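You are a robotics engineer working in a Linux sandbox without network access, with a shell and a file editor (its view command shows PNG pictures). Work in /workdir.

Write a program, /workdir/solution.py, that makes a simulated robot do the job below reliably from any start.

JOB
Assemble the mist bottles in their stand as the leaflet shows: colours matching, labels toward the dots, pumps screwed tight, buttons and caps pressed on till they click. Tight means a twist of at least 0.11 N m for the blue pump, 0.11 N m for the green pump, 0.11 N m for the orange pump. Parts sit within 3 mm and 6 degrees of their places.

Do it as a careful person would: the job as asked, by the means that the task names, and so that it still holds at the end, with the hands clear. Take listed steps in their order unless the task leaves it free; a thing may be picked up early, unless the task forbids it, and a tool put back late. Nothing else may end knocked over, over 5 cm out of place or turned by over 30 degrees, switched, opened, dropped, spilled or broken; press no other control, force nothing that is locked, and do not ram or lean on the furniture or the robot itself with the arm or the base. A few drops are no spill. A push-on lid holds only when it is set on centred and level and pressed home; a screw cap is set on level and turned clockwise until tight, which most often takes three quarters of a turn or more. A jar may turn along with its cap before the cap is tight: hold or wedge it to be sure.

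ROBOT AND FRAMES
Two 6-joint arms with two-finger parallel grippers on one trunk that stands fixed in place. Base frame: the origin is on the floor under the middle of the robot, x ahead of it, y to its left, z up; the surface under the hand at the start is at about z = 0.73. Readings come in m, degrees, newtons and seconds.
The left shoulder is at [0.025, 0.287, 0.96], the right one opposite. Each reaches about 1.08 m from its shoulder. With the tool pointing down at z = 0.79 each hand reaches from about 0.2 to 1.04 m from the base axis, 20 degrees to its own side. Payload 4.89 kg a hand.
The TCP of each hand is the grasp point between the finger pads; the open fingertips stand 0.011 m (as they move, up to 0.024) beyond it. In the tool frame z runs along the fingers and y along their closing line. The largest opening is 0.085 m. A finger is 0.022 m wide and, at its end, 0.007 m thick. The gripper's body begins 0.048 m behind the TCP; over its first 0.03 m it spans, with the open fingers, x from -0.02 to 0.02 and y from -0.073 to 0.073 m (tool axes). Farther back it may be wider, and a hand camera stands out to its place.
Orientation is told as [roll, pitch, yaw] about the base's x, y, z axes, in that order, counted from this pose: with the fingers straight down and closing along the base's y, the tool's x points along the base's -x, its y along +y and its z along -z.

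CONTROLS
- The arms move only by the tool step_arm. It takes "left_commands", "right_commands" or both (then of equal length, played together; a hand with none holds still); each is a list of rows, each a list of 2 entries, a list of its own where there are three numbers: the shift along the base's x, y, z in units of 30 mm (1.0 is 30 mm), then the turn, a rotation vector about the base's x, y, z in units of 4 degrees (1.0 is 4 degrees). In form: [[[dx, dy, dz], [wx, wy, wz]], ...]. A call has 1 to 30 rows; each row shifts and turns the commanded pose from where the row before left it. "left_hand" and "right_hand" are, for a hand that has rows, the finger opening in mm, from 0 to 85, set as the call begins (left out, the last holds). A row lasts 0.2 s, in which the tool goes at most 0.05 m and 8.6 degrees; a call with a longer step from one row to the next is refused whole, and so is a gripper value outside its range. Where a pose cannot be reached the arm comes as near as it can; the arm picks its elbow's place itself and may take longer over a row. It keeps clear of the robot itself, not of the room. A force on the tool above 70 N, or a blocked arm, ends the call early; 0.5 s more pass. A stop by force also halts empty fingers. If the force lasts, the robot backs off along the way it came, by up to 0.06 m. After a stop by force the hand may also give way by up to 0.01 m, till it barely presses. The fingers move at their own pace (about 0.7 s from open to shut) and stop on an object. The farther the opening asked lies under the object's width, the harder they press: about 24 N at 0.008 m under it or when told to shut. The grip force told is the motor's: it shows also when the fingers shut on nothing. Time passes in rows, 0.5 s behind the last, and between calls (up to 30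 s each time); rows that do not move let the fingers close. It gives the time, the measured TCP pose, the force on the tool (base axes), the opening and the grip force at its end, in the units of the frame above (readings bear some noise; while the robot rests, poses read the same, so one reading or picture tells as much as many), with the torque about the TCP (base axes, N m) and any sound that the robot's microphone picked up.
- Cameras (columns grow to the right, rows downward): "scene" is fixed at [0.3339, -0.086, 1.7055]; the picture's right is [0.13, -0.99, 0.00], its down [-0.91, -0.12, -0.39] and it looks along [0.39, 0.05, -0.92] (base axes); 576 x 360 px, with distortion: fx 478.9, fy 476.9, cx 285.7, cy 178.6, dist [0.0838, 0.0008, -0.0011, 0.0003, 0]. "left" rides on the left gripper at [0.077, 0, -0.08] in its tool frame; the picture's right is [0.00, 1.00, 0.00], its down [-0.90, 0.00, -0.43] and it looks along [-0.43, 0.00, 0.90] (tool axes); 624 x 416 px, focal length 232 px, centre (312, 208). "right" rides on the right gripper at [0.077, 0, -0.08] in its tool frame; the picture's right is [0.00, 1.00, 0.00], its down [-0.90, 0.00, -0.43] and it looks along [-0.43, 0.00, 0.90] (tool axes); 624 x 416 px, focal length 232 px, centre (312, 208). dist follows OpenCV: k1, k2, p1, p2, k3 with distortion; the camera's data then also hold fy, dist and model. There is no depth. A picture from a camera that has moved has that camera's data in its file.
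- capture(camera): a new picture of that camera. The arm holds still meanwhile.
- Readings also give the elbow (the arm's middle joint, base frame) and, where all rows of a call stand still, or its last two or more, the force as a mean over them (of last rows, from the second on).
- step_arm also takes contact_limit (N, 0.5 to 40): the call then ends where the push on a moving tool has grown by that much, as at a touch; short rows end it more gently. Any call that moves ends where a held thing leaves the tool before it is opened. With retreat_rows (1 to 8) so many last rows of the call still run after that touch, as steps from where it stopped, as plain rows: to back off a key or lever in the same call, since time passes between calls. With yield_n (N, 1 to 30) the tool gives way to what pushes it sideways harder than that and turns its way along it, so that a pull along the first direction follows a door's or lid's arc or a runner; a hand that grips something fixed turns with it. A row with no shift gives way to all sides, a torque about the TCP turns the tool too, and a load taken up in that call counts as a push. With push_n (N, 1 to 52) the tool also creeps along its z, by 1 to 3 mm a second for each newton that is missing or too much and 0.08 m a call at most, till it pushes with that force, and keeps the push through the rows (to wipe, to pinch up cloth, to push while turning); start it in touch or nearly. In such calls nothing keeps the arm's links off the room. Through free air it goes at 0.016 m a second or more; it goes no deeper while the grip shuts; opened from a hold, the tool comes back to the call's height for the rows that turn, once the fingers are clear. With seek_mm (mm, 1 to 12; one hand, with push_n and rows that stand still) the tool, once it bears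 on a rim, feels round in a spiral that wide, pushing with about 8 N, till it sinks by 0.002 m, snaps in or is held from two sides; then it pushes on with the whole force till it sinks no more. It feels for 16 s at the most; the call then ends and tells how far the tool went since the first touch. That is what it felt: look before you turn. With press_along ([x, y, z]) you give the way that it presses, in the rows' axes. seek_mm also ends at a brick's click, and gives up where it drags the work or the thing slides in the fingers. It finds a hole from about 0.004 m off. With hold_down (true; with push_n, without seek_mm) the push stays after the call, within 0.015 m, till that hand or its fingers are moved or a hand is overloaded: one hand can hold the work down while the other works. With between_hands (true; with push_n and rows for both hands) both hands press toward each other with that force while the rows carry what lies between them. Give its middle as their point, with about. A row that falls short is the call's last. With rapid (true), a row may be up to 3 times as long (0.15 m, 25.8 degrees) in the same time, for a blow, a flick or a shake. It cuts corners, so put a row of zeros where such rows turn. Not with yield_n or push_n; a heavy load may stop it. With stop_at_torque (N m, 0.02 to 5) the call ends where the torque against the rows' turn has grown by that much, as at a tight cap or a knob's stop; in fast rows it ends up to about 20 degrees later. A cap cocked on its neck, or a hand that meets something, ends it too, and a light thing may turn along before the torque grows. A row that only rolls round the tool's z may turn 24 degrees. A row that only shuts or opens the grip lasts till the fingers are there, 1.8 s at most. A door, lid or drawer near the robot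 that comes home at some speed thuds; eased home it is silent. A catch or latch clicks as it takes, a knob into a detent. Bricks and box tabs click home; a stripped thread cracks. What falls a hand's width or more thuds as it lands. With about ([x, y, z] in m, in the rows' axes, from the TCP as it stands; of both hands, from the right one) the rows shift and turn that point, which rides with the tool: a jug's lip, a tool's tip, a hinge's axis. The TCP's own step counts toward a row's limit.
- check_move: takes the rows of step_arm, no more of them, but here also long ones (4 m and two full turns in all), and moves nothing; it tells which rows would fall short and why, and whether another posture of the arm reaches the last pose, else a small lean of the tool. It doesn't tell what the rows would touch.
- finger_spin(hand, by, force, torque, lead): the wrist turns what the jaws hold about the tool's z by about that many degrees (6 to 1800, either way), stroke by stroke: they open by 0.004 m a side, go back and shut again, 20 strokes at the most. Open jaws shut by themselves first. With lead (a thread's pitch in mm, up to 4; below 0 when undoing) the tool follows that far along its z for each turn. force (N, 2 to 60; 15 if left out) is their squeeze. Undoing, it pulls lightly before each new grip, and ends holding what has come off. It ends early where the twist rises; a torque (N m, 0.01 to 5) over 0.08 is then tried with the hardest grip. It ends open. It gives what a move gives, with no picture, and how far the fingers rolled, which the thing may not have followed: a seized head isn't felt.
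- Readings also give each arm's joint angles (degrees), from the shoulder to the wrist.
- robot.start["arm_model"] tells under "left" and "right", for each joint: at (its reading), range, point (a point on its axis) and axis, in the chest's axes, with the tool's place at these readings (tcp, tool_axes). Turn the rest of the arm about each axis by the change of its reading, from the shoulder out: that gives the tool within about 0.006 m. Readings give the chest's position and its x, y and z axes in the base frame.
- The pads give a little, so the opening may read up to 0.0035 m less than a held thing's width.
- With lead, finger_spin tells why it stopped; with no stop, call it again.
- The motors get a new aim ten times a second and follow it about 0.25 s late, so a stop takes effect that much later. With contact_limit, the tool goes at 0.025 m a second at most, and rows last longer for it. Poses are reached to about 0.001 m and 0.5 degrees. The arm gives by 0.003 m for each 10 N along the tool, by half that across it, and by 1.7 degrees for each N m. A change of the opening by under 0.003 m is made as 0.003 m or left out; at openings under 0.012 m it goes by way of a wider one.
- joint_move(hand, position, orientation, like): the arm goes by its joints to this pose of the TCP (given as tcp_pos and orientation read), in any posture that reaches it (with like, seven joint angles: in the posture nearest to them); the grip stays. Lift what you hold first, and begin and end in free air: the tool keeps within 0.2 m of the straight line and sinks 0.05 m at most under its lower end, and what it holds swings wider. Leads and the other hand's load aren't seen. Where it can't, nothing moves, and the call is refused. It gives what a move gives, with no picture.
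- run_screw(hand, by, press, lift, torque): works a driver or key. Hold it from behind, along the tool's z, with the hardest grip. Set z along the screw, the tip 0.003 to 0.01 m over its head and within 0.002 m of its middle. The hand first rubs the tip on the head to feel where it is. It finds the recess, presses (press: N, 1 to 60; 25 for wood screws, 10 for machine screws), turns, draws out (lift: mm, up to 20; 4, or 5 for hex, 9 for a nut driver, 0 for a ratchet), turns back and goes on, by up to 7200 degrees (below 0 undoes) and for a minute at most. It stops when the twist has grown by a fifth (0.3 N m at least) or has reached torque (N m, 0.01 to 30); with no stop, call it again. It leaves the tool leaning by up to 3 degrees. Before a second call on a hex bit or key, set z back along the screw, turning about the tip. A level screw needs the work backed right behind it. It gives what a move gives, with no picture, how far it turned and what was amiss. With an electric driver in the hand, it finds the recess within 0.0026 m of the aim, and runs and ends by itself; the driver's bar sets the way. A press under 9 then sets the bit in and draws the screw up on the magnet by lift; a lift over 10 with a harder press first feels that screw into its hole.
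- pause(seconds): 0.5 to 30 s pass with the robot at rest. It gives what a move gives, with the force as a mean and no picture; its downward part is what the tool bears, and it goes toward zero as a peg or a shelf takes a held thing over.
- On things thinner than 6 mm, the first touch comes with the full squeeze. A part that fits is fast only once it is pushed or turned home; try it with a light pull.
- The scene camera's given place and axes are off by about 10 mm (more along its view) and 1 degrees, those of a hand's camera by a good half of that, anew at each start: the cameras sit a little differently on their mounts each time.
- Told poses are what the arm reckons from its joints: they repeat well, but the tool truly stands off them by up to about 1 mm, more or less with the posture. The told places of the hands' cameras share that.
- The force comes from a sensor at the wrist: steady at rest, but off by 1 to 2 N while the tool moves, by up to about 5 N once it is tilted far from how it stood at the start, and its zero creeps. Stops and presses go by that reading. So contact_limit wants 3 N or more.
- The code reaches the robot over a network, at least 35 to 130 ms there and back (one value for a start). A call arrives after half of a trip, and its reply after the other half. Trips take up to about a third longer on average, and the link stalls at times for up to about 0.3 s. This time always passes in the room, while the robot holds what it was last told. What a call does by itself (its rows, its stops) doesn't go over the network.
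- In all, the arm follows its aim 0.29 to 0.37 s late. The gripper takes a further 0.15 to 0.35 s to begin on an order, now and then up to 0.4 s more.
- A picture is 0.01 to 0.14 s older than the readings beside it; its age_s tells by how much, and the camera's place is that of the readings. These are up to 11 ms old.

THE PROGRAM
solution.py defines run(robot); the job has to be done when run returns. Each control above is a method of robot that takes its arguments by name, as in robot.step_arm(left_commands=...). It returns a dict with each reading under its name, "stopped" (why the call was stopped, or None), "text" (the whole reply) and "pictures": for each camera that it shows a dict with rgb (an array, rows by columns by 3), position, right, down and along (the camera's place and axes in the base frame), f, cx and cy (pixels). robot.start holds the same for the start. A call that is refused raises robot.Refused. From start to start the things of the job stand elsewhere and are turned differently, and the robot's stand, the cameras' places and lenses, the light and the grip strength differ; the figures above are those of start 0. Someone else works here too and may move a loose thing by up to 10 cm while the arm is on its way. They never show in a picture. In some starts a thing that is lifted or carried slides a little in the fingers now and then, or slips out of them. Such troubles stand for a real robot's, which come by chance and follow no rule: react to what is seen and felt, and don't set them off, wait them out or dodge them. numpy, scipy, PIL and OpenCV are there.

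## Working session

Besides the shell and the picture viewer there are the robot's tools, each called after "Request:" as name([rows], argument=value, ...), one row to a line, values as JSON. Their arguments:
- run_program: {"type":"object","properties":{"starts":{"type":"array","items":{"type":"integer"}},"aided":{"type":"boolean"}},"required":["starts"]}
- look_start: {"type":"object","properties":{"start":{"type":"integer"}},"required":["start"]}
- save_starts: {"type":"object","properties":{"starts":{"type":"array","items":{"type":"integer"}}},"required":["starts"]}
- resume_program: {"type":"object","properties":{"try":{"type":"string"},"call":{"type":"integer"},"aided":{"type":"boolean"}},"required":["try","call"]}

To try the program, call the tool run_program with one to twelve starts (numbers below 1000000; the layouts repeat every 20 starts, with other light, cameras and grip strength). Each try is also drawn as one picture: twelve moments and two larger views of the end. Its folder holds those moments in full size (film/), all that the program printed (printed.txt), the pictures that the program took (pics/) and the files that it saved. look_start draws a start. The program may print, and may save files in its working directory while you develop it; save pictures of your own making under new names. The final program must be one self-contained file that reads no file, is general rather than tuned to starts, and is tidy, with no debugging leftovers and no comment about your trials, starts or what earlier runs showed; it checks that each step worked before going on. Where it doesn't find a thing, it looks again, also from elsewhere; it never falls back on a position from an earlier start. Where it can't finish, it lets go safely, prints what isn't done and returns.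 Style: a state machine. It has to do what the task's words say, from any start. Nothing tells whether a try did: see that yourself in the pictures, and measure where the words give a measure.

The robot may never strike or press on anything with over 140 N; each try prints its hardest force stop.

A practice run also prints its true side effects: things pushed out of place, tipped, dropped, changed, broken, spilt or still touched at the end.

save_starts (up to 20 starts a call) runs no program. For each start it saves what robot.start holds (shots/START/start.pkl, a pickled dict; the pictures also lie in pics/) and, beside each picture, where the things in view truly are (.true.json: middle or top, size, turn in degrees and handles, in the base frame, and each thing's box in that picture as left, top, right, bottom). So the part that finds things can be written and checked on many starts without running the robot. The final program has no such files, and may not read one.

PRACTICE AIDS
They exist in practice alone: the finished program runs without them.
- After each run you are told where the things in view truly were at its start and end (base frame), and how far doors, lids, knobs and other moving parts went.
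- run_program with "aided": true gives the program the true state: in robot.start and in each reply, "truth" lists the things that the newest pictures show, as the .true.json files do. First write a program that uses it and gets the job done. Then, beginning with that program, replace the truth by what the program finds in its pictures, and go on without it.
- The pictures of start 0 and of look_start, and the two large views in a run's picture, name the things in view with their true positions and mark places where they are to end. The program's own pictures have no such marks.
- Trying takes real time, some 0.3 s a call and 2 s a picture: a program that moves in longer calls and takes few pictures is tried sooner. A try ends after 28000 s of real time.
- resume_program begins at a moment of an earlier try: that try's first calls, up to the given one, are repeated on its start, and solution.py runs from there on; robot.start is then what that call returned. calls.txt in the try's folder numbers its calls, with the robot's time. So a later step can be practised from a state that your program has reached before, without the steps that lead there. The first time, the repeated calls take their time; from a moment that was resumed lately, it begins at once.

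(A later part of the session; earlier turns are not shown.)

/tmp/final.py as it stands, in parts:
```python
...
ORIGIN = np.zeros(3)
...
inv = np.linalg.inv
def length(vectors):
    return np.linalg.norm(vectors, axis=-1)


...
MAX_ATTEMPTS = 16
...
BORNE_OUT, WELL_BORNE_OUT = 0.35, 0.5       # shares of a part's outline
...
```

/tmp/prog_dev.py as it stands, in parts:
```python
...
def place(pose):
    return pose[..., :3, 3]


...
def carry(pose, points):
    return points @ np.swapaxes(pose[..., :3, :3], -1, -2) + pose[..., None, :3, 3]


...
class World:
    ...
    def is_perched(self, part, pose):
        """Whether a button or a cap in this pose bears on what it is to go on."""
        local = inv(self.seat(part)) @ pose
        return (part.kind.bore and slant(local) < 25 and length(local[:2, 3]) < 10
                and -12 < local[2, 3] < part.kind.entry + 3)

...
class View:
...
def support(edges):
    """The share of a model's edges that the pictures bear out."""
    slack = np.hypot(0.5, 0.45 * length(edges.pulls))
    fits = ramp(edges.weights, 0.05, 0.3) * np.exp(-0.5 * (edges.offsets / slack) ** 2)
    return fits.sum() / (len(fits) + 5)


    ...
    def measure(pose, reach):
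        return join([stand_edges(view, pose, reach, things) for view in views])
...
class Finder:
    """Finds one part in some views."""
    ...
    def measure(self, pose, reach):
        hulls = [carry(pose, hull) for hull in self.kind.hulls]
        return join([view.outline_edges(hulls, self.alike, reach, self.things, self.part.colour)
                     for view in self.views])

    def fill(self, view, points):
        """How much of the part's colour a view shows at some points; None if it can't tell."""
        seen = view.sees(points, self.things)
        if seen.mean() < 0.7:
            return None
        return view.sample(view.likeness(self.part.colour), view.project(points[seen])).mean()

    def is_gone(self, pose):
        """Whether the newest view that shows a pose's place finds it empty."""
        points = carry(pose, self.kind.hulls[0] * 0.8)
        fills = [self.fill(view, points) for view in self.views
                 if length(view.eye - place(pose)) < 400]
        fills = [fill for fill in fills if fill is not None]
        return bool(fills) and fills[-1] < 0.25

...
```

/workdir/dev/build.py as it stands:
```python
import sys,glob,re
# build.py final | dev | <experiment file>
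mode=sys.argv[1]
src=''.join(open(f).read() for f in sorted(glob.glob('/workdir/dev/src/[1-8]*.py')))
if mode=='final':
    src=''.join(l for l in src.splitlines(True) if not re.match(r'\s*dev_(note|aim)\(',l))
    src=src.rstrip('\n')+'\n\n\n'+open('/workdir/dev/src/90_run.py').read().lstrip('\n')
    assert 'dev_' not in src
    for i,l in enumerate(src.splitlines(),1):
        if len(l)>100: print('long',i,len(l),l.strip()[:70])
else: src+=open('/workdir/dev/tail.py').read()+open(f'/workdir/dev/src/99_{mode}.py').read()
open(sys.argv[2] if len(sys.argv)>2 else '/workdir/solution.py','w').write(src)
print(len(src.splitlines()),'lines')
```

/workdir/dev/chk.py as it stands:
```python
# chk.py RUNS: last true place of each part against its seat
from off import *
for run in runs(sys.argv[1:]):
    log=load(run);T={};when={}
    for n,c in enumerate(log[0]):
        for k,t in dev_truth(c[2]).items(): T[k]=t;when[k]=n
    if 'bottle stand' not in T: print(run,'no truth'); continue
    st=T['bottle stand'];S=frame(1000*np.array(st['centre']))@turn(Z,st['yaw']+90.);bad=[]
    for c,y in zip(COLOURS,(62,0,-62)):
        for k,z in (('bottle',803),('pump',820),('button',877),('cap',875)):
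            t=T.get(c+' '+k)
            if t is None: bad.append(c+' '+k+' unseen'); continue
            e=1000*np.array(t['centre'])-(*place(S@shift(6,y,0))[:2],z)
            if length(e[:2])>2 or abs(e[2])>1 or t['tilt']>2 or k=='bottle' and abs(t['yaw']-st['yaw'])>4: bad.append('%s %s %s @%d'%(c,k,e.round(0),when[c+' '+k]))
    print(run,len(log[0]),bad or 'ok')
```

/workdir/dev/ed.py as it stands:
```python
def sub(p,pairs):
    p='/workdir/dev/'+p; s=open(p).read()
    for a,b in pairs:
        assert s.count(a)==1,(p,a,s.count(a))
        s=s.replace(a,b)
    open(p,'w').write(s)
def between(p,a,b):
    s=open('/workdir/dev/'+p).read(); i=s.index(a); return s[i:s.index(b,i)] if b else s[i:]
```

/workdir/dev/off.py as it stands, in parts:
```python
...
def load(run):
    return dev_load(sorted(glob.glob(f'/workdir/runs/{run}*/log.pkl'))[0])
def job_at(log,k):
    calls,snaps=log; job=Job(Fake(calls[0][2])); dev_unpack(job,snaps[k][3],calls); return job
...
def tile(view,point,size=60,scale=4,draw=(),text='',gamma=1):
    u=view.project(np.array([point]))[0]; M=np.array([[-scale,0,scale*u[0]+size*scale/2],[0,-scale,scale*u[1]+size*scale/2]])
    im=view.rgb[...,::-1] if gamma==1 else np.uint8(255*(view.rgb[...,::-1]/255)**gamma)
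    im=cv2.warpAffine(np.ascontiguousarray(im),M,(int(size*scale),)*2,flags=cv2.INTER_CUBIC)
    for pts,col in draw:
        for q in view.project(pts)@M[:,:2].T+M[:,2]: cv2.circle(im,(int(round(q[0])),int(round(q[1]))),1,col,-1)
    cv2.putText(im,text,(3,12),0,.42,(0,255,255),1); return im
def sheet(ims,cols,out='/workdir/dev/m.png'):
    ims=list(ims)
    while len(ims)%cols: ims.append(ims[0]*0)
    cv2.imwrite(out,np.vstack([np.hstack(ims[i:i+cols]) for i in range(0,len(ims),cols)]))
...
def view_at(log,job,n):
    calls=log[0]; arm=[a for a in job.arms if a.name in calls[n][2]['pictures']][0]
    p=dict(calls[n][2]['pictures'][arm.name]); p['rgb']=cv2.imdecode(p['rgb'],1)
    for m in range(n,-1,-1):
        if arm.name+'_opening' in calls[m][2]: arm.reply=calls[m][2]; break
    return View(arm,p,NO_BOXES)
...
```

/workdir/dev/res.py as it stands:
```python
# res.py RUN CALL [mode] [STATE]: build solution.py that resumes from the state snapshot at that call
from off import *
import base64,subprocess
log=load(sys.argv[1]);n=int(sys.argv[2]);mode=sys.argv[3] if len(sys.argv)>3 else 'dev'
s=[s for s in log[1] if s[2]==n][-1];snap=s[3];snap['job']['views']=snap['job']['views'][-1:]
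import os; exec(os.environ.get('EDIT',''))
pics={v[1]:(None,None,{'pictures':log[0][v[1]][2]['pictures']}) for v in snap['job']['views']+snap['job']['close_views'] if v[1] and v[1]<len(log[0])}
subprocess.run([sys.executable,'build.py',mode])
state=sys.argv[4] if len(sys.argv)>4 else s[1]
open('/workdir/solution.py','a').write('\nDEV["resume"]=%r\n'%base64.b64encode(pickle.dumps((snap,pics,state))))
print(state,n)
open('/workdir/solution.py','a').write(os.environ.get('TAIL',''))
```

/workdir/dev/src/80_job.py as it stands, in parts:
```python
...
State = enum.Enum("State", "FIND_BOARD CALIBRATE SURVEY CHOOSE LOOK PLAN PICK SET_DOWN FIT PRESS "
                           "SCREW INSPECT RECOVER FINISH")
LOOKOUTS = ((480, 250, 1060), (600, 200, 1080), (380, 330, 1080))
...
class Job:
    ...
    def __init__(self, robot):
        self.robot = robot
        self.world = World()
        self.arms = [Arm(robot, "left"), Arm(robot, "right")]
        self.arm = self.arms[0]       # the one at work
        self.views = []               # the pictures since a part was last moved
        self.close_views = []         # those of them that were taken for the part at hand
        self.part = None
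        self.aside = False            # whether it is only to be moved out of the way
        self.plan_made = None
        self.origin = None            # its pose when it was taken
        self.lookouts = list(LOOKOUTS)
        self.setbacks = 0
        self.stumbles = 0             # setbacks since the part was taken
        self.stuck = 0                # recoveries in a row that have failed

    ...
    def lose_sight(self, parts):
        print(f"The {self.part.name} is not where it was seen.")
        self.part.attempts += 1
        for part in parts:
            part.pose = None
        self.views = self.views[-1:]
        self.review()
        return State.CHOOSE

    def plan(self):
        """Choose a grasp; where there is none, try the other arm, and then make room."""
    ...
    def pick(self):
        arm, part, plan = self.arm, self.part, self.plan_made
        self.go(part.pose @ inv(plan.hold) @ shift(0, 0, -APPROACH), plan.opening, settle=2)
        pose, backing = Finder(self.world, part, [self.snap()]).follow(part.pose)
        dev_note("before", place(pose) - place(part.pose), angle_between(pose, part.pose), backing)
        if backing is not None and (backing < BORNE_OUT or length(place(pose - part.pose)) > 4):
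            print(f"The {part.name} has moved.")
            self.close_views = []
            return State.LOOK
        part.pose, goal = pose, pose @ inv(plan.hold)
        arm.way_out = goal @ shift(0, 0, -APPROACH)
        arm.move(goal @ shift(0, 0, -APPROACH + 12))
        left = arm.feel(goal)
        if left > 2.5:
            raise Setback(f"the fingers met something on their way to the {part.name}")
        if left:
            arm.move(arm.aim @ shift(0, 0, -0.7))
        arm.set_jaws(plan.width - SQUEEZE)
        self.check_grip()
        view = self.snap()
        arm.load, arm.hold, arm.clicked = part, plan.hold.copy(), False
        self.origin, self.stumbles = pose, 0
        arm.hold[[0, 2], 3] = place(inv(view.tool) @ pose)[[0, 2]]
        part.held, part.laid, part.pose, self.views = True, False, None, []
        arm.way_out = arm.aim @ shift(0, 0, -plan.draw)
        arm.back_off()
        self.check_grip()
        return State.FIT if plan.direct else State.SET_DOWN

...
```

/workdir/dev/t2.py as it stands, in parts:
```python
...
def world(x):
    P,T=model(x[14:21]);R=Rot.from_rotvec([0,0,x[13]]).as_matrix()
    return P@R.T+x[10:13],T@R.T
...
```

Request:
run_program(starts=[59,60,61,62,63,64,65,66,67,68,69,70], aided=true)

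```text
start 59: the program ran to its end; ended at 1204 s after 531 calls; force stops 0; side effects: none; picture: runs/033_start59/film.png
truly, at the start (base frame, m): blue mist bottle middle [0.618, 0.508, 0.747], turned 59.0 degrees; green mist bottle middle [0.777, 0.122, 0.795], turned 151.0 degrees; orange mist bottle middle [0.569, 0.237, 0.795], turned 167.0 degrees; blue pump middle [0.75, -0.18, 0.807], turned -90.0 degrees; blue spray button middle [0.509, -0.094, 0.749], turned -122.0 degrees; blue dust cap middle [0.512, 0.123, 0.753], turned 158.0 degrees; green pump middle [0.75, -0.07, 0.807], turned -90.0 degrees; green spray button middle [0.518, 0.016, 0.749], turned -123.0 degrees; green dust cap middle [0.602, -0.025, 0.753], turned -48.0 degrees; orange pump middle [0.75, -0.125, 0.807], turned -90.0 degrees; orange spray button middle [0.629, -0.248, 0.737], turned -2.0 degrees; orange dust cap middle [0.811, -0.173, 0.753], turned -180.0 degrees; bottle stand middle [0.619, 0.1, 0.76], turned -90.0 degrees; mist bottle board middle [0.665, 0.1, 0.78], turned -90.0 degrees; mist bottle leaflet middle [0.933, 0.1, 0.863], turned -90.0 degrees
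truly, at the end (base frame, m): blue mist bottle middle [0.626, 0.162, 0.803], turned -91.0 degrees; green mist bottle middle [0.626, 0.1, 0.803], turned -91.0 degrees; orange mist bottle middle [0.626, 0.038, 0.803], turned -90.0 degrees; blue pump middle [0.626, 0.162, 0.82], turned -84.0 degrees; blue dust cap middle [0.626, 0.162, 0.875], turned 16.0 degrees; green pump middle [0.626, 0.1, 0.82], turned -125.0 degrees; green spray button middle [0.626, 0.1, 0.877], turned -126.0 degrees; green dust cap middle [0.626, 0.1, 0.875], turned 152.0 degrees; orange pump middle [0.626, 0.038, 0.82], turned -119.0 degrees; orange spray button middle [0.626, 0.038, 0.877], turned -103.0 degrees; orange dust cap middle [0.626, 0.038, 0.875], turned -158.0 degrees
The green button is not where it was seen.
All three bottles are assembled.
t=1204 real=1251 cpu=99 calls=531

start 60: the program ran to its end; ended at 940 s after 392 calls; force stops 0; side effects: none; picture: runs/033_start60/film.png
truly, at the start (base frame, m): blue mist bottle middle [0.744, 0.267, 0.795], turned 159.0 degrees; green mist bottle middle [0.85, 0.142, 0.795], turned -95.0 degrees; orange mist bottle middle [0.826, 0.228, 0.795], turned -68.0 degrees; blue pump middle [0.8, -0.28, 0.807], turned -90.0 degrees; blue spray button middle [0.595, -0.036, 0.749], turned 77.0 degrees; blue dust cap middle [0.56, -0.362, 0.741], turned -92.0 degrees; green pump middle [0.8, -0.17, 0.807], turned -90.0 degrees; green spray button middle [0.873, -0.325, 0.749], turned -97.0 degrees; green dust cap middle [0.585, -0.255, 0.753], turned 89.0 degrees; orange pump middle [0.8, -0.225, 0.807], turned -90.0 degrees; orange spray button middle [0.635, -0.288, 0.749], turned -135.0 degrees; orange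 dust cap middle [0.728, -0.289, 0.753], turned 173.0 degrees; bottle stand middle [0.669, 0.0, 0.76], turned -90.0 degrees; mist bottle board middle [0.715, 0.0, 0.78], turned -90.0 degrees
truly, at the end (base frame, m): blue mist bottle middle [0.676, 0.062, 0.803], turned -89.0 degrees; green mist bottle middle [0.676, 0.0, 0.803], turned -90.0 degrees; orange mist bottle middle [0.676, -0.062, 0.803], turned -89.0 degrees; blue pump middle [0.676, 0.062, 0.82], turned -81.0 degrees; blue spray button middle [0.676, 0.062, 0.877], turned 38.0 degrees; blue dust cap middle [0.676, 0.062, 0.875], turned -135.0 degrees; green pump middle [0.676, 0.0, 0.82], turned -39.0 degrees; green dust cap middle [0.676, 0.0, 0.875], turned -42.0 degrees; orange pump middle [0.676, -0.062, 0.82], turned -129.0 degrees; orange spray button middle [0.676, -0.062, 0.877], turned -117.0 degrees; orange dust cap middle [0.676, -0.062, 0.875], turned -161.0 degrees
truly, parts that move: light switch rocker turns from -7 (shut) to 7 (open) degrees: 7 at the start, 7 to 7 on the way, 7 at the end
All three bottles are assembled.
t=940 real=1002 cpu=69 calls=392

start 61: the program ran to its end; ended at 1044 s after 438 calls; force stops 0; side effects: none; picture: runs/033_start61/film.png
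truly, at the start (base frame, m): blue mist bottle middle [0.711, 0.275, 0.795], turned 116.0 degrees; green mist bottle middle [0.716, -0.094, 0.795], turned -163.0 degrees; orange mist bottle middle [0.468, 0.026, 0.795], turned -73.0 degrees; blue pump middle [0.7, -0.28, 0.807], turned -90.0 degrees; blue spray button middle [0.672, -0.315, 0.749], turned -32.0 degrees; blue dust cap middle [0.554, -0.142, 0.753], turned -97.0 degrees; green pump middle [0.7, -0.17, 0.807], turned -90.0 degrees; green spray button middle [0.528, -0.196, 0.749], turned 111.0 degrees; green dust cap middle [0.657, -0.264, 0.753], turned 143.0 degrees; orange pump middle [0.7, -0.225, 0.807], turned -90.0 degrees; orange spray button middle [0.505, 0.114, 0.749], turned -39.0 degrees; orange dust cap middle [0.404, -0.075, 0.741], turned 1.0 degrees; bottle stand middle [0.569, 0.0, 0.76], turned -90.0 degrees; mist bottle board middle [0.615, 0.0, 0.78], turned -90.0 degrees; mist bottle leaflet middle [0.883, 0.0, 0.863], turned -90.0 degrees
truly, at the end (base frame, m): blue mist bottle middle [0.576, 0.063, 0.803], turned -91.0 degrees; green mist bottle middle [0.576, 0.0, 0.803], turned -91.0 degrees; orange mist bottle middle [0.576, -0.061, 0.803], turned -91.0 degrees; blue pump middle [0.576, 0.063, 0.82], turned -80.0 degrees; blue dust cap middle [0.576, 0.063, 0.875], turned 175.0 degrees; green pump middle [0.576, 0.0, 0.82], turned -124.0 degrees; green spray button middle [0.576, 0.0, 0.877], turned 118.0 degrees; green dust cap middle [0.576, 0.0, 0.875], turned 172.0 degrees; orange pump middle [0.576, -0.061, 0.82], turned -127.0 degrees; orange spray button middle [0.576, -0.061, 0.877], turned -25.0 degrees; orange dust cap middle [0.576, -0.061, 0.875], turned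 -152.0 degrees
truly, parts that move: light switch rocker turns from -7 (shut) to 7 (open) degrees: 7 at the start, 7 to 7 on the way, 7 at the end
The orange button has moved.
The orange button is not where it was seen.
All three bottles are assembled.
t=1044 real=1091 cpu=82 calls=438

start 62: the program ran to its end; ended at 1031 s after 443 calls; force stops 0; side effects: none; picture: runs/033_start62/film.png
truly, at the start (base frame, m): blue mist bottle middle [0.591, 0.242, 0.795], turned 121.0 degrees; green mist bottle middle [0.671, 0.141, 0.795], turned 125.0 degrees; orange mist bottle middle [0.727, 0.199, 0.795], turned 92.0 degrees; blue pump middle [0.7, -0.33, 0.807], turned -90.0 degrees; blue spray button middle [0.463, -0.151, 0.749], turned 176.0 degrees; blue dust cap middle [0.508, -0.233, 0.753], turned -123.0 degrees; green pump middle [0.7, -0.22, 0.807], turned -90.0 degrees; green spray button middle [0.425, -0.331, 0.737], turned -169.0 degrees; green dust cap middle [0.578, -0.376, 0.753], turned 160.0 degrees; orange pump middle [0.7, -0.275, 0.807], turned -90.0 degrees; orange dust cap middle [0.762, -0.291, 0.753], turned -176.0 degrees; bottle stand middle [0.569, -0.05, 0.76], turned -90.0 degrees; mist bottle board middle [0.615, -0.05, 0.78], turned -90.0 degrees; mist bottle leaflet middle [0.883, -0.05, 0.863], turned -90.0 degrees
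truly, at the end (base frame, m): blue mist bottle middle [0.576, 0.012, 0.803], turned -91.0 degrees; green mist bottle middle [0.576, -0.05, 0.803], turned -91.0 degrees; orange mist bottle middle [0.576, -0.112, 0.803], turned -91.0 degrees; blue pump middle [0.576, 0.012, 0.82], turned -66.0 degrees; blue spray button middle [0.576, 0.012, 0.877], turned 174.0 degrees; blue dust cap middle [0.576, 0.012, 0.875], turned -91.0 degrees; green pump middle [0.576, -0.05, 0.82], turned -47.0 degrees; green dust cap middle [0.576, -0.05, 0.875], turned -156.0 degrees; orange pump middle [0.576, -0.112, 0.82], turned -123.0 degrees; orange spray button middle [0.576, -0.112, 0.877], turned 145.0 degrees; orange dust cap middle [0.576, -0.112, 0.875], turned -26.0 degrees
All three bottles are assembled.
t=1031 real=1098 cpu=105 calls=443

start 63: the program ran to its end; ended at 2002 s after 736 calls; force stops 0; side effects: none; picture: runs/033_start63/film.png
truly, at the start (base frame, m): blue mist bottle middle [0.664, 0.358, 0.795], turned -133.0 degrees; green mist bottle middle [0.737, 0.123, 0.795], turned 38.0 degrees; orange mist bottle middle [0.738, 0.314, 0.795], turned 137.0 degrees; blue pump middle [0.75, -0.23, 0.807], turned -90.0 degrees; blue spray button middle [0.816, -0.231, 0.749], turned 46.0 degrees; blue dust cap middle [0.599, -0.255, 0.753], turned 161.0 degrees; green pump middle [0.75, -0.12, 0.807], turned -90.0 degrees; green spray button middle [0.492, -0.085, 0.737], turned -43.0 degrees; green dust cap middle [0.487, -0.138, 0.744], turned -168.0 degrees; orange pump middle [0.75, -0.175, 0.807], turned -90.0 degrees; orange spray button middle [0.536, 0.212, 0.749], turned -70.0 degrees; orange dust cap middle [0.513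, -0.175, 0.753], turned 120.0 degrees; bottle stand middle [0.619, 0.05, 0.76], turned -90.0 degrees; mist bottle board middle [0.665, 0.05, 0.78], turned -90.0 degrees
truly, at the end (base frame, m): blue mist bottle middle [0.626, 0.112, 0.803], turned -90.0 degrees; green mist bottle middle [0.626, 0.05, 0.803], turned -91.0 degrees; orange mist bottle middle [0.626, -0.012, 0.803], turned -91.0 degrees; blue pump middle [0.626, 0.112, 0.82], turned -82.0 degrees; blue dust cap middle [0.626, 0.112, 0.875], turned -62.0 degrees; green pump middle [0.626, 0.05, 0.82], turned -121.0 degrees; green spray button middle [0.626, 0.05, 0.877], turned -22.0 degrees; green dust cap middle [0.436, -0.146, 0.744], turned -170.0 degrees; orange pump middle [0.626, -0.012, 0.82], turned -121.0 degrees; orange spray button middle [0.626, -0.012, 0.877], turned -71.0 degrees; orange dust cap middle [0.626, -0.012, 0.875], turned -45.0 degrees; bottle stand middle [0.619, 0.05, 0.76], turned -90.0 degrees; mist bottle board middle [0.665, 0.05, 0.78], turned -90.0 degrees
The orange bottle has slid in the fingers.
The green cap has moved.
The green cap is not where it was seen.
The green cap has moved.
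The green cap has moved.
The green cap has moved.
The green cap has moved.
The green cap has moved.
The green cap has moved.
The green cap has moved.
The green cap has moved.
The green cap has moved.
The green cap has moved.
The green cap has moved.
The green cap has moved.
The green cap has moved.
The green cap has moved.
The green cap has moved.
The green cap has moved.
The green cap has moved.
The green cap has moved.
The green cap has moved.
The green cap has moved.
The green cap has moved.
The green cap has moved.
The green cap has moved.
The green cap has moved.
The green cap has moved.
The green cap has moved.
The green cap has moved.
The green cap has moved.
The green cap has moved.
The green cap has moved.
The green cap has moved.
The green cap has moved.
The green cap has moved.
The green cap has moved.
The green cap has moved.
The green cap has moved.
The green cap has moved.
The green cap has moved.
The green cap has moved.
The green cap has moved.
The green cap has moved.
The green cap has moved.
The green cap has moved.
The green cap has moved.
The green cap has moved.
The green cap has moved.
The green cap has moved.
The green cap has moved.
The green cap has moved.
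The green cap has moved.
The green cap has moved.
The green cap has moved.
The green cap has moved.
The green cap has moved.
The green cap has moved.
The green cap has moved.
The green cap has moved.
The green cap has moved.
The green cap has moved.
The green cap has moved.
t=2002 real=1824 cpu=329 calls=736

start 64: the program ran to its end; ended at 1055 s after 434 calls; force stops 0; side effects: none; picture: runs/033_start64/film.png
truly, at the start (base frame, m): blue mist bottle middle [0.566, 0.279, 0.795], turned 167.0 degrees; green mist bottle middle [0.755, 0.165, 0.795], turned -21.0 degrees; orange mist bottle middle [0.412, 0.244, 0.747], turned 83.0 degrees; blue pump middle [0.75, -0.23, 0.807], turned -90.0 degrees; blue spray button middle [0.598, -0.253, 0.749], turned 171.0 degrees; blue dust cap middle [0.539, -0.255, 0.753], turned -112.0 degrees; green pump middle [0.75, -0.12, 0.807], turned -90.0 degrees; green spray button middle [0.625, -0.087, 0.749], turned -67.0 degrees; green dust cap middle [0.711, -0.31, 0.744], turned -101.0 degrees; orange pump middle [0.75, -0.175, 0.807], turned -90.0 degrees; orange spray button middle [0.515, -0.115, 0.749], turned -71.0 degrees; orange dust cap middle [0.689, -0.185, 0.753], turned -105.0 degrees; bottle stand middle [0.619, 0.05, 0.76], turned -90.0 degrees; mist bottle board middle [0.665, 0.05, 0.78], turned -90.0 degrees
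truly, at the end (base frame, m): blue mist bottle middle [0.625, 0.112, 0.803], turned -90.0 degrees; green mist bottle middle [0.626, 0.05, 0.803], turned -89.0 degrees; orange mist bottle middle [0.626, -0.012, 0.803], turned -91.0 degrees; blue pump middle [0.625, 0.112, 0.82], turned -83.0 degrees; blue spray button middle [0.625, 0.112, 0.877], turned 177.0 degrees; blue dust cap middle [0.625, 0.112, 0.875], turned -154.0 degrees; green pump middle [0.626, 0.05, 0.82], turned -128.0 degrees; green spray button middle [0.626, 0.05, 0.877], turned -136.0 degrees; green dust cap middle [0.626, 0.05, 0.875], turned -100.0 degrees; orange pump middle [0.626, -0.012, 0.82], turned -122.0 degrees; orange spray button middle [0.626, -0.012, 0.877], turned -81.0 degrees; orange dust cap middle [0.626, -0.012, 0.875], turned -94.0 degrees
truly, parts that move: light switch rocker turns from -7 (shut) to 7 (open) degrees: 7 at the start, 7 to 7 on the way, 7 at the end
The orange bottle has slid in the fingers.
The orange bottle has slid in the fingers.
All three bottles are assembled.
t=1055 real=1105 cpu=85 calls=434

start 65: the program ran to its end; ended at 1074 s after 439 calls; force stops 0; side effects: none; picture: runs/033_start65/film.png
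truly, at the start (base frame, m): blue mist bottle middle [0.534, 0.267, 0.795], turned 116.0 degrees; green mist bottle middle [0.796, 0.026, 0.795], turned 127.0 degrees; orange mist bottle middle [0.574, 0.447, 0.747], turned 91.0 degrees; blue pump middle [0.75, -0.23, 0.807], turned -90.0 degrees; blue spray button middle [0.539, 0.133, 0.749], turned 28.0 degrees; blue dust cap middle [0.577, -0.232, 0.753], turned 154.0 degrees; green pump middle [0.75, -0.12, 0.807], turned -90.0 degrees; green spray button middle [0.52, -0.199, 0.749], turned -34.0 degrees; green dust cap middle [0.51, -0.272, 0.753], turned 152.0 degrees; orange pump middle [0.75, -0.175, 0.807], turned -90.0 degrees; orange spray button middle [0.547, 0.034, 0.749], turned -81.0 degrees; orange dust cap middle [0.629, -0.235, 0.753], turned 164.0 degrees; bottle stand middle [0.619, 0.05, 0.76], turned -90.0 degrees; mist bottle board middle [0.665, 0.05, 0.78], turned -90.0 degrees; mist bottle leaflet middle [0.933, 0.05, 0.863], turned -90.0 degrees
truly, at the end (base frame, m): blue mist bottle middle [0.626, 0.112, 0.803], turned -89.0 degrees; green mist bottle middle [0.626, 0.05, 0.803], turned -90.0 degrees; orange mist bottle middle [0.626, -0.012, 0.803], turned -91.0 degrees; blue pump middle [0.626, 0.112, 0.82], turned -80.0 degrees; blue spray button middle [0.626, 0.112, 0.877], turned 20.0 degrees; blue dust cap middle [0.626, 0.112, 0.875], turned 129.0 degrees; green pump middle [0.626, 0.05, 0.82], turned -124.0 degrees; green spray button middle [0.626, 0.05, 0.877], turned -21.0 degrees; green dust cap middle [0.626, 0.05, 0.875], turned 134.0 degrees; orange pump middle [0.626, -0.012, 0.82], turned -126.0 degrees; orange spray button middle [0.626, -0.012, 0.877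], turned -88.0 degrees; orange dust cap middle [0.626, -0.012, 0.875], turned -156.0 degrees
The green cap is not where it was seen.
All three bottles are assembled.
t=1074 real=1132 cpu=82 calls=439

start 66: the program ran to its end; ended at 1061 s after 439 calls; force stops 0; side effects: none; picture: runs/033_start66/film.png
truly, at the start (base frame, m): blue mist bottle middle [0.732, 0.247, 0.795], turned 178.0 degrees; green mist bottle middle [0.794, 0.15, 0.795], turned 84.0 degrees; orange mist bottle middle [0.524, -0.021, 0.795], turned -136.0 degrees; blue pump middle [0.75, -0.33, 0.807], turned -90.0 degrees; blue spray button middle [0.513, -0.342, 0.749], turned 77.0 degrees; blue dust cap middle [0.51, -0.13, 0.753], turned -113.0 degrees; green pump middle [0.75, -0.22, 0.807], turned -90.0 degrees; green spray button middle [0.583, -0.186, 0.749], turned 57.0 degrees; green dust cap middle [0.79, -0.408, 0.744], turned -84.0 degrees; orange pump middle [0.75, -0.275, 0.807], turned -90.0 degrees; orange spray button middle [0.593, -0.247, 0.749], turned -130.0 degrees; orange dust cap middle [0.671, -0.308, 0.753], turned 128.0 degrees; bottle stand middle [0.619, -0.05, 0.76], turned -90.0 degrees; mist bottle board middle [0.665, -0.05, 0.78], turned -90.0 degrees
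truly, at the end (base frame, m): blue mist bottle middle [0.626, 0.011, 0.803], turned -90.0 degrees; green mist bottle middle [0.626, -0.051, 0.803], turned -90.0 degrees; orange mist bottle middle [0.626, -0.113, 0.803], turned -89.0 degrees; blue pump middle [0.626, 0.011, 0.82], turned -69.0 degrees; blue dust cap middle [0.626, 0.011, 0.875], turned -172.0 degrees; green pump middle [0.626, -0.051, 0.82], turned -119.0 degrees; green spray button middle [0.626, -0.051, 0.877], turned -24.0 degrees; green dust cap middle [0.626, -0.051, 0.875], turned -156.0 degrees; orange pump middle [0.626, -0.113, 0.82], turned -120.0 degrees; orange spray button middle [0.626, -0.113, 0.877], turned -112.0 degrees; orange dust cap middle [0.626, -0.113, 0.875], turned -158.0 degrees
The orange button is not where it was seen.
All three bottles are assembled.
t=1060 real=1119 cpu=87 calls=439

start 67: the program ran to its end; ended at 1005 s after 415 calls; force stops 0; side effects: none; picture: runs/033_start67/film.png
truly, at the start (base frame, m): blue mist bottle middle [0.527, 0.31, 0.795], turned -4.0 degrees; green mist bottle middle [0.659, 0.261, 0.795], turned 46.0 degrees; orange mist bottle middle [0.565, 0.373, 0.795], turned 152.0 degrees; blue pump middle [0.75, -0.23, 0.807], turned -90.0 degrees; blue spray button middle [0.707, -0.177, 0.749], turned 124.0 degrees; green pump middle [0.75, -0.12, 0.807], turned -90.0 degrees; green spray button middle [0.534, 0.077, 0.749], turned 153.0 degrees; orange pump middle [0.75, -0.175, 0.807], turned -90.0 degrees; orange spray button middle [0.512, -0.1, 0.749], turned 12.0 degrees; orange dust cap middle [0.533, -0.221, 0.753], turned -48.0 degrees; bottle stand middle [0.619, 0.05, 0.76], turned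 -90.0 degrees; mist bottle board middle [0.665, 0.05, 0.78], turned -90.0 degrees; mist bottle leaflet middle [0.933, 0.05, 0.863], turned -90.0 degrees
truly, at the end (base frame, m): blue mist bottle middle [0.626, 0.112, 0.803], turned -89.0 degrees; green mist bottle middle [0.626, 0.05, 0.803], turned -91.0 degrees; orange mist bottle middle [0.626, -0.012, 0.803], turned -90.0 degrees; blue pump middle [0.626, 0.112, 0.82], turned -80.0 degrees; blue spray button middle [0.626, 0.112, 0.877], turned 144.0 degrees; blue dust cap middle [0.626, 0.112, 0.875], turned -21.0 degrees; green pump middle [0.626, 0.05, 0.82], turned -126.0 degrees; green spray button middle [0.626, 0.05, 0.877], turned 162.0 degrees; green dust cap middle [0.626, 0.05, 0.875], turned -59.0 degrees; orange pump middle [0.626, -0.012, 0.82], turned -128.0 degrees; orange spray button middle [0.626, -0.012, 0.877], turned 8.0 degrees; orange dust cap middle [0.626, -0.012, 0.875], turned -67.0 degrees
There is no room to take the green cap.
There is no room to take the blue cap.
There is no room to take the green cap.
There is no room to take the blue cap.
All three bottles are assembled.
t=1005 real=1065 cpu=78 calls=415

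start 68: the program ran to its end; ended at 992 s after 415 calls; force stops 0; side effects: none; picture: runs/033_start68/film.png
truly, at the start (base frame, m): blue mist bottle middle [0.58, 0.117, 0.795], turned -96.0 degrees; green mist bottle middle [0.733, 0.145, 0.795], turned 56.0 degrees; orange mist bottle middle [0.707, 0.243, 0.795], turned 142.0 degrees; blue pump middle [0.8, -0.33, 0.807], turned -90.0 degrees; blue spray button middle [0.603, 0.055, 0.749], turned 80.0 degrees; blue dust cap middle [0.636, -0.238, 0.753], turned -102.0 degrees; green pump middle [0.8, -0.22, 0.807], turned -90.0 degrees; green spray button middle [0.589, -0.281, 0.749], turned 50.0 degrees; green dust cap middle [0.851, -0.322, 0.753], turned -84.0 degrees; orange pump middle [0.8, -0.275, 0.807], turned -90.0 degrees; orange spray button middle [0.56, -0.183, 0.749], turned 119.0 degrees; orange dust cap middle [0.572, -0.053, 0.753], turned 58.0 degrees; bottle stand middle [0.669, -0.05, 0.76], turned -90.0 degrees; mist bottle board middle [0.715, -0.05, 0.78], turned -90.0 degrees
truly, at the end (base frame, m): blue mist bottle middle [0.676, 0.013, 0.803], turned -91.0 degrees; green mist bottle middle [0.676, -0.05, 0.803], turned -92.0 degrees; orange mist bottle middle [0.676, -0.112, 0.803], turned -91.0 degrees; blue pump middle [0.676, 0.013, 0.82], turned -73.0 degrees; blue spray button middle [0.676, 0.013, 0.877], turned 91.0 degrees; blue dust cap middle [0.676, 0.013, 0.875], turned -167.0 degrees; green pump middle [0.676, -0.05, 0.82], turned -124.0 degrees; green dust cap middle [0.676, -0.05, 0.875], turned -64.0 degrees; orange pump middle [0.676, -0.112, 0.82], turned -33.0 degrees; orange spray button middle [0.676, -0.112, 0.877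], turned 125.0 degrees; orange dust cap middle [0.676, -0.112, 0.875], turned 6.0 degrees
All three bottles are assembled.
t=992 real=1049 cpu=80 calls=415

start 69: the program ran to its end; ended at 1118 s after 492 calls; force stops 0; side effects: none; picture: runs/033_start69/film.png
truly, at the start (base frame, m): blue mist bottle middle [0.656, 0.341, 0.795], turned -104.0 degrees; green mist bottle middle [0.731, -0.004, 0.795], turned -169.0 degrees; orange mist bottle middle [0.428, 0.18, 0.747], turned 101.0 degrees; blue pump middle [0.75, -0.23, 0.807], turned -90.0 degrees; blue spray button middle [0.515, -0.262, 0.749], turned 39.0 degrees; blue dust cap middle [0.635, -0.08, 0.753], turned 165.0 degrees; green pump middle [0.75, -0.12, 0.807], turned -90.0 degrees; green spray button middle [0.692, -0.301, 0.737], turned 147.0 degrees; green dust cap middle [0.84, -0.276, 0.746], turned 21.0 degrees; orange pump middle [0.75, -0.175, 0.807], turned -90.0 degrees; orange spray button middle [0.542, 0.07, 0.749], turned 143.0 degrees; orange dust cap middle [0.618, -0.237, 0.753], turned -130.0 degrees; bottle stand middle [0.619, 0.05, 0.76], turned -90.0 degrees; mist bottle board middle [0.665, 0.05, 0.78], turned -90.0 degrees; mist bottle leaflet middle [0.933, 0.05, 0.863], turned -90.0 degrees
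truly, at the end (base frame, m): blue mist bottle middle [0.626, 0.112, 0.803], turned -91.0 degrees; green mist bottle middle [0.626, 0.05, 0.803], turned -90.0 degrees; orange mist bottle middle [0.626, -0.012, 0.803], turned -91.0 degrees; blue pump middle [0.626, 0.112, 0.82], turned -82.0 degrees; blue spray button middle [0.626, 0.112, 0.877], turned 56.0 degrees; blue dust cap middle [0.626, 0.112, 0.875], turned -5.0 degrees; green pump middle [0.626, 0.05, 0.82], turned -111.0 degrees; green spray button middle [0.626, 0.05, 0.877], turned -137.0 degrees; orange pump middle [0.626, -0.012, 0.82], turned -118.0 degrees; orange spray button middle [0.626, -0.012, 0.877], turned 135.0 degrees; orange dust cap middle [0.626, -0.012, 0.875], turned -70.0 degrees
All three bottles are assembled.
t=1118 real=1181 cpu=100 calls=492

start 70: the program ran to its end; ended at 958 s after 402 calls; force stops 0; side effects: none; picture: runs/033_start70/film.png
truly, at the start (base frame, m): blue mist bottle middle [0.526, 0.094, 0.795], turned 46.0 degrees; green mist bottle middle [0.796, 0.126, 0.795], turned 176.0 degrees; orange mist bottle middle [0.767, 0.242, 0.795], turned -19.0 degrees; blue pump middle [0.75, -0.28, 0.807], turned -90.0 degrees; blue spray button middle [0.546, -0.058, 0.749], turned 41.0 degrees; blue dust cap middle [0.54, -0.179, 0.753], turned -79.0 degrees; green pump middle [0.75, -0.17, 0.807], turned -90.0 degrees; green spray button middle [0.55, 0.007, 0.749], turned 39.0 degrees; green dust cap middle [0.603, -0.251, 0.753], turned -120.0 degrees; orange pump middle [0.75, -0.225, 0.807], turned -90.0 degrees; orange spray button middle [0.69, -0.26, 0.749], turned 138.0 degrees; orange dust cap middle [0.486, -0.229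, 0.741], turned 177.0 degrees; bottle stand middle [0.619, 0.0, 0.76], turned -90.0 degrees; mist bottle board middle [0.665, 0.0, 0.78], turned -90.0 degrees
truly, at the end (base frame, m): blue mist bottle middle [0.627, 0.062, 0.803], turned -91.0 degrees; green mist bottle middle [0.627, 0.0, 0.803], turned -91.0 degrees; orange mist bottle middle [0.627, -0.062, 0.803], turned -90.0 degrees; blue pump middle [0.627, 0.062, 0.82], turned -81.0 degrees; blue spray button middle [0.627, 0.062, 0.877], turned 21.0 degrees; blue dust cap middle [0.627, 0.062, 0.875], turned -135.0 degrees; green pump middle [0.627, 0.0, 0.82], turned -119.0 degrees; green spray button middle [0.627, 0.0, 0.877], turned 30.0 degrees; green dust cap middle [0.627, 0.0, 0.875], turned -30.0 degrees; orange pump middle [0.627, -0.062, 0.82], turned -118.0 degrees; orange spray button middle [0.627, -0.062, 0.877], turned 152.0 degrees; orange dust cap middle [0.627, -0.062, 0.875], turned -161.0 degrees
The green cap is not where it was seen.
All three bottles are assembled.
t=958 real=1017 cpu=81 calls=402
```

```bash
cd /workdir/dev; python chk.py 033; grep -n "green cap" ../runs/033_start63/notes.txt | head -12; awk -F'[][]' '$2>=370 && $2<=420' ../runs/033_start63/notes.txt | cut -c1-170
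```

```text
033_start59 532 ok
033_start60 393 ok
033_start61 439 ok
033_start62 444 ok
033_start63 737 ['green cap [-189. -196. -131.] @736']
033_start64 435 ok
033_start65 440 ok
033_start66 440 ok
033_start67 416 ok
033_start68 416 ok
033_start69 493 ok
033_start70 403 ok
169:[266] t=748 real=811 cpu=55 LOOK green cap right
171:[268] t=751 real=814 cpu=55 LOOK green cap right
173:[270] t=756 real=817 cpu=56 PLAN green cap right
174:[270] t=756 real=818 cpu=57 PICK green cap right
176:[273] t=764 real=823 cpu=57 LOOK green cap right
177:[275] t=769 real=826 cpu=57 CHOOSE green cap right
239:[372] t=936 real=994 cpu=69 LOOK green cap right
241:[374] t=939 real=997 cpu=70 LOOK green cap right
243:[376] t=945 real=1002 cpu=71 PLAN green cap right
244:[376] t=945 real=1004 cpu=72 PICK green cap right
246:[378] t=953 real=1009 cpu=72 LOOK green cap right
248:[380] t=958 real=1013 cpu=73 LOOK green cap right
[372] t=936 real=994 cpu=69 CHOOSE blue cap right
[372] t=936 real=994 cpu=69 LOOK green cap right
    [374] look [ 436.94 -145.34  743.64] 180.0 0.69 1.0
[374] t=939 real=997 cpu=70 LOOK green cap right
    [376] look [ 435.55 -145.37  743.83] 180.0 0.62 2.0
[376] t=945 real=1002 cpu=71 PLAN green cap right
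[376] t=945 real=1004 cpu=72 PICK green cap right
    [378] before [-0.04 -0.14  0.  ] 0.0 0.26
[378] t=953 real=1009 cpu=72 LOOK green cap right
    [380] look [ 436.8  -144.68  744.19] 180.0 0.71 1.0
[380] t=958 real=1013 cpu=73 LOOK green cap right
    [382] look [ 436.54 -144.86  743.49] 180.0 0.52 2.0
[382] t=962 real=1017 cpu=74 PLAN green cap right
[382] t=962 real=1019 cpu=75 PICK green cap right
    [384] before [-1.25 -0.58  0.  ] 0.0 0.23
[384] t=970 real=1023 cpu=75 LOOK green cap right
    [386] look [ 436.54 -144.92  744.29] 180.0 0.72 1.0
[386] t=975 real=1028 cpu=76 LOOK green cap right
    [388] look [ 436.34 -144.94  743.45] 180.0 0.53 2.0
[388] t=980 real=1032 cpu=77 PLAN green cap right
[388] t=980 real=1034 cpu=78 PICK green cap right
    [390] before [-0.82 -0.37  0.  ] 0.0 0.25
[390] t=987 real=1039 cpu=78 LOOK green cap right
    [392] look [ 436.58 -144.88  744.18] 180.0 0.72 1.0
[392] t=992 real=1043 cpu=79 LOOK green cap right
    [394] look [ 436.47 -144.98  743.36] 180.0 0.54 2.0
[394] t=997 real=1048 cpu=80 PLAN green cap right
[394] t=997 real=1050 cpu=82 PICK green cap right
    [396] before [-1.56 -0.16  0.  ] 0.0 0.26
[396] t=1004 real=1054 cpu=82 LOOK green cap right
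    [398] look [ 436.48 -144.35  744.2 ] 180.0 0.71 0.77
[398] t=1008 real=1058 cpu=82 LOOK green cap right
    [400] look [ 435.24 -145.27  744.26] 180.0 0.64 1.87
[400] t=1013 real=1062 cpu=83 PLAN green cap right
[400] t=1013 real=1064 cpu=85 PICK green cap right
    [402] before [ 0.39 -0.11  0.  ] 0.0 0.26
[402] t=1020 real=1068 cpu=85 LOOK green cap right
    [404] look [ 437.04 -144.64  743.93] 180.0 0.71 0.37
[404] t=1025 real=1071 cpu=86 LOOK green cap right
    [406] look [ 435.64 -145.39  744.21] 180.0 0.73 2.0
[406] t=1029 real=1075 cpu=87 PLAN green cap right
[406] t=1029 real=1077 cpu=89 PICK green cap right
    [408] before [-0.18 -0.05  0.  ] 0.0 0.26
[408] t=1036 real=1081 cpu=89 LOOK green cap right
    [410] look [ 436.59 -144.72  744.01] 180.0 0.69 0.95
[410] t=1041 real=1083 cpu=89 LOOK green cap right
    [412] look [ 435.51 -145.32  743.96] 180.0 0.76 1.58
[412] t=1045 real=1087 cpu=91 PLAN green cap right
[412] t=1045 real=1090 cpu=93 PICK green cap right
    [414] before [-0.3  -0.23  0.  ] 0.0 0.26
[414] t=1053 real=1094 cpu=93 LOOK green cap right
    [416] look [ 436.47 -145.24  744.43] 180.0 0.69 1.0
[416] t=1058 real=1098 cpu=93 LOOK green cap right
    [418] look [ 436.18 -145.2   743.62] 180.0 0.58 2.0
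[418] t=1063 real=1102 cpu=94 PLAN green cap right
[418] t=1063 real=1104 cpu=96 PICK green cap right
    [420] before [-1.1  -0.23  0.  ] 0.0 0.23
[420] t=1071 real=1110 cpu=96 LOOK green cap right
```

```bash
cd /workdir/dev; cat > t71.py <<'E'
from off import *
log=load('033_start63');calls,snaps=log
ims=[]
for n in (378,384,396):
    k=[i for i,s in enumerate(snaps) if s[2]<n and s[1]=='PICK'][-1]
    job=job_at(log,k);v=view_at(log,job,n);p=job.part
    f=Finder(job.world,p,[v]);e=f.measure(p.pose,2)
    print(n,len(e.weights),support(e),f.is_gone(p.pose),f.fill(v,carry(p.pose,p.kind.hulls[0]*.8)))
    ims.append(tile(v,place(p.pose),130,4))
    ims.append(tile(v,place(p.pose),130,4,[(e.points[e.weights>.3],(0,255,0)),(e.points[e.weights<=.3],(0,0,255))],gamma=.6))
sheet(ims,4)
E
python t71.py; grep -h " before " ../runs/0[23]*/notes.txt | awk '{print $NF}' | sort -n | awk '{a[NR]=$1} END{print NR; for(i=1;i<=NR;i++) if(a[i]=="None") n++; print "None",n}'; grep -h " before " ../runs/0[23]*/notes.txt | awk '$NF!="None"{print int($NF*20)/20}' | sort -n | uniq -c
```

```text
378 64 0.23255471205939532 False 0.5972648
384 64 0.19655686139897932 False 0.41545996
396 64 0.18589861310680317 False 0.413671
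735
None 3
      7 0
     14 0.2
     45 0.25
      1 0.3
      2 0.45
      5 0.5
     13 0.55
     38 0.6
     75 0.65
    111 0.7
    190 0.75
    167 0.8
     62 0.85
      2 0.9
```

View /workdir/dev/m.png

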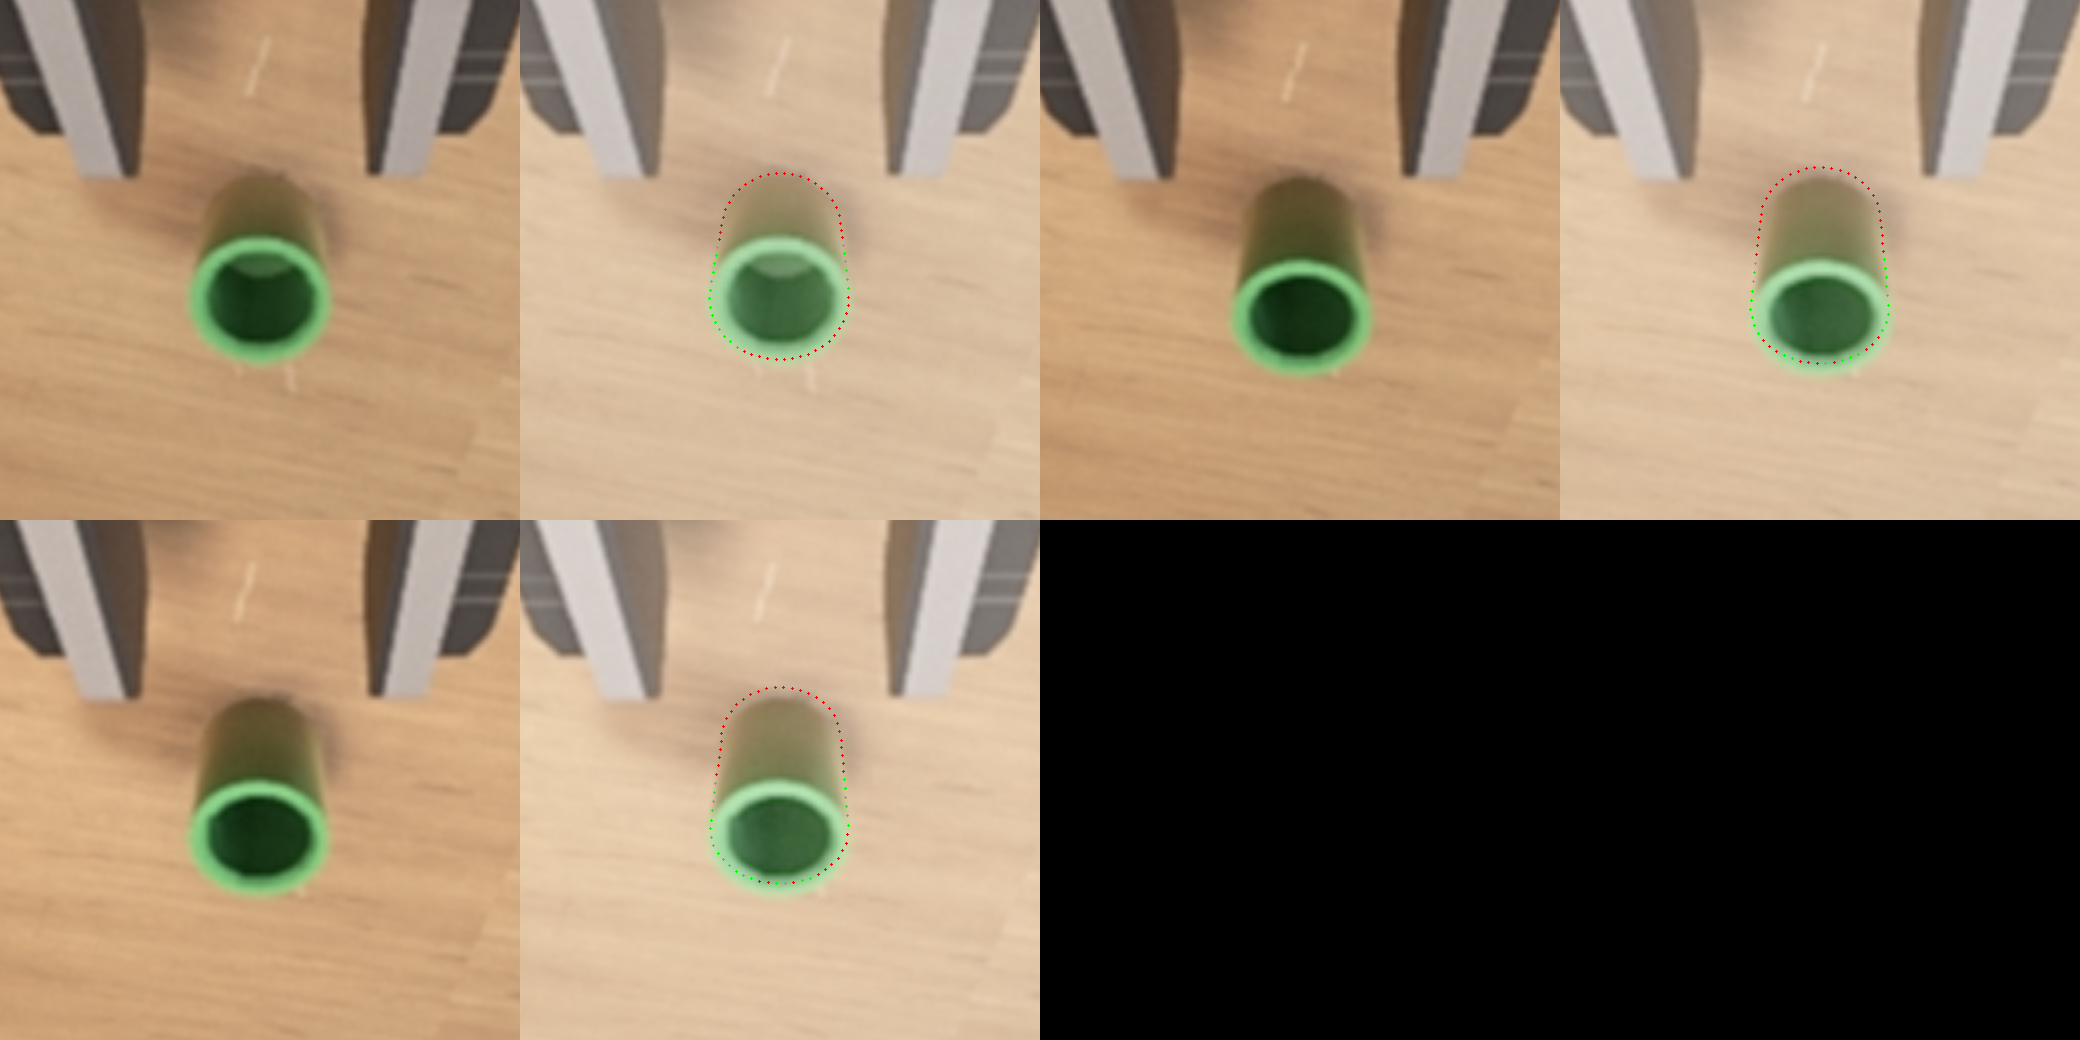

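```bash
cd /workdir/dev; python - <<'E'
from ed import *
sub('src/80_job.py',[
('''        if backing is not None and (backing < BORNE_OUT or length(place(pose - part.pose)) > 4):
            print(f"The {part.name} has moved.")
            self.close_views = []
            return State.LOOK
        part.pose, goal = pose, pose @ inv(plan.hold)
''','''        doubt = backing is not None and (backing < BORNE_OUT or length(place(pose - part.pose)) > 4)
        if doubt and length(place(part.pose) - self.doubted) > 5:
            print(f"The {part.name} may have moved.")
            self.close_views, self.doubted = [], place(part.pose)
            return State.LOOK
        part.pose = pose = part.pose if doubt and backing < BORNE_OUT else pose
        goal = pose @ inv(plan.hold)
'''),
('''        part.attempts += 1
        if world.is_perched(part, part.pose):
''','''        part.attempts += 1
        if part.attempts > MAX_ATTEMPTS:
            return State.CHOOSE
        if world.is_perched(part, part.pose):
'''),
('''        self.lookouts = list(LOOKOUTS)
''','''        self.doubted = ORIGIN         # where a part last got a second look before its grasp
        self.lookouts = list(LOOKOUTS)
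'''),
])
E
python res.py 033_start63 372 dev; python build.py final /tmp/final.py
```

```text
2186 lines
LOOK 372
2031 lines
```

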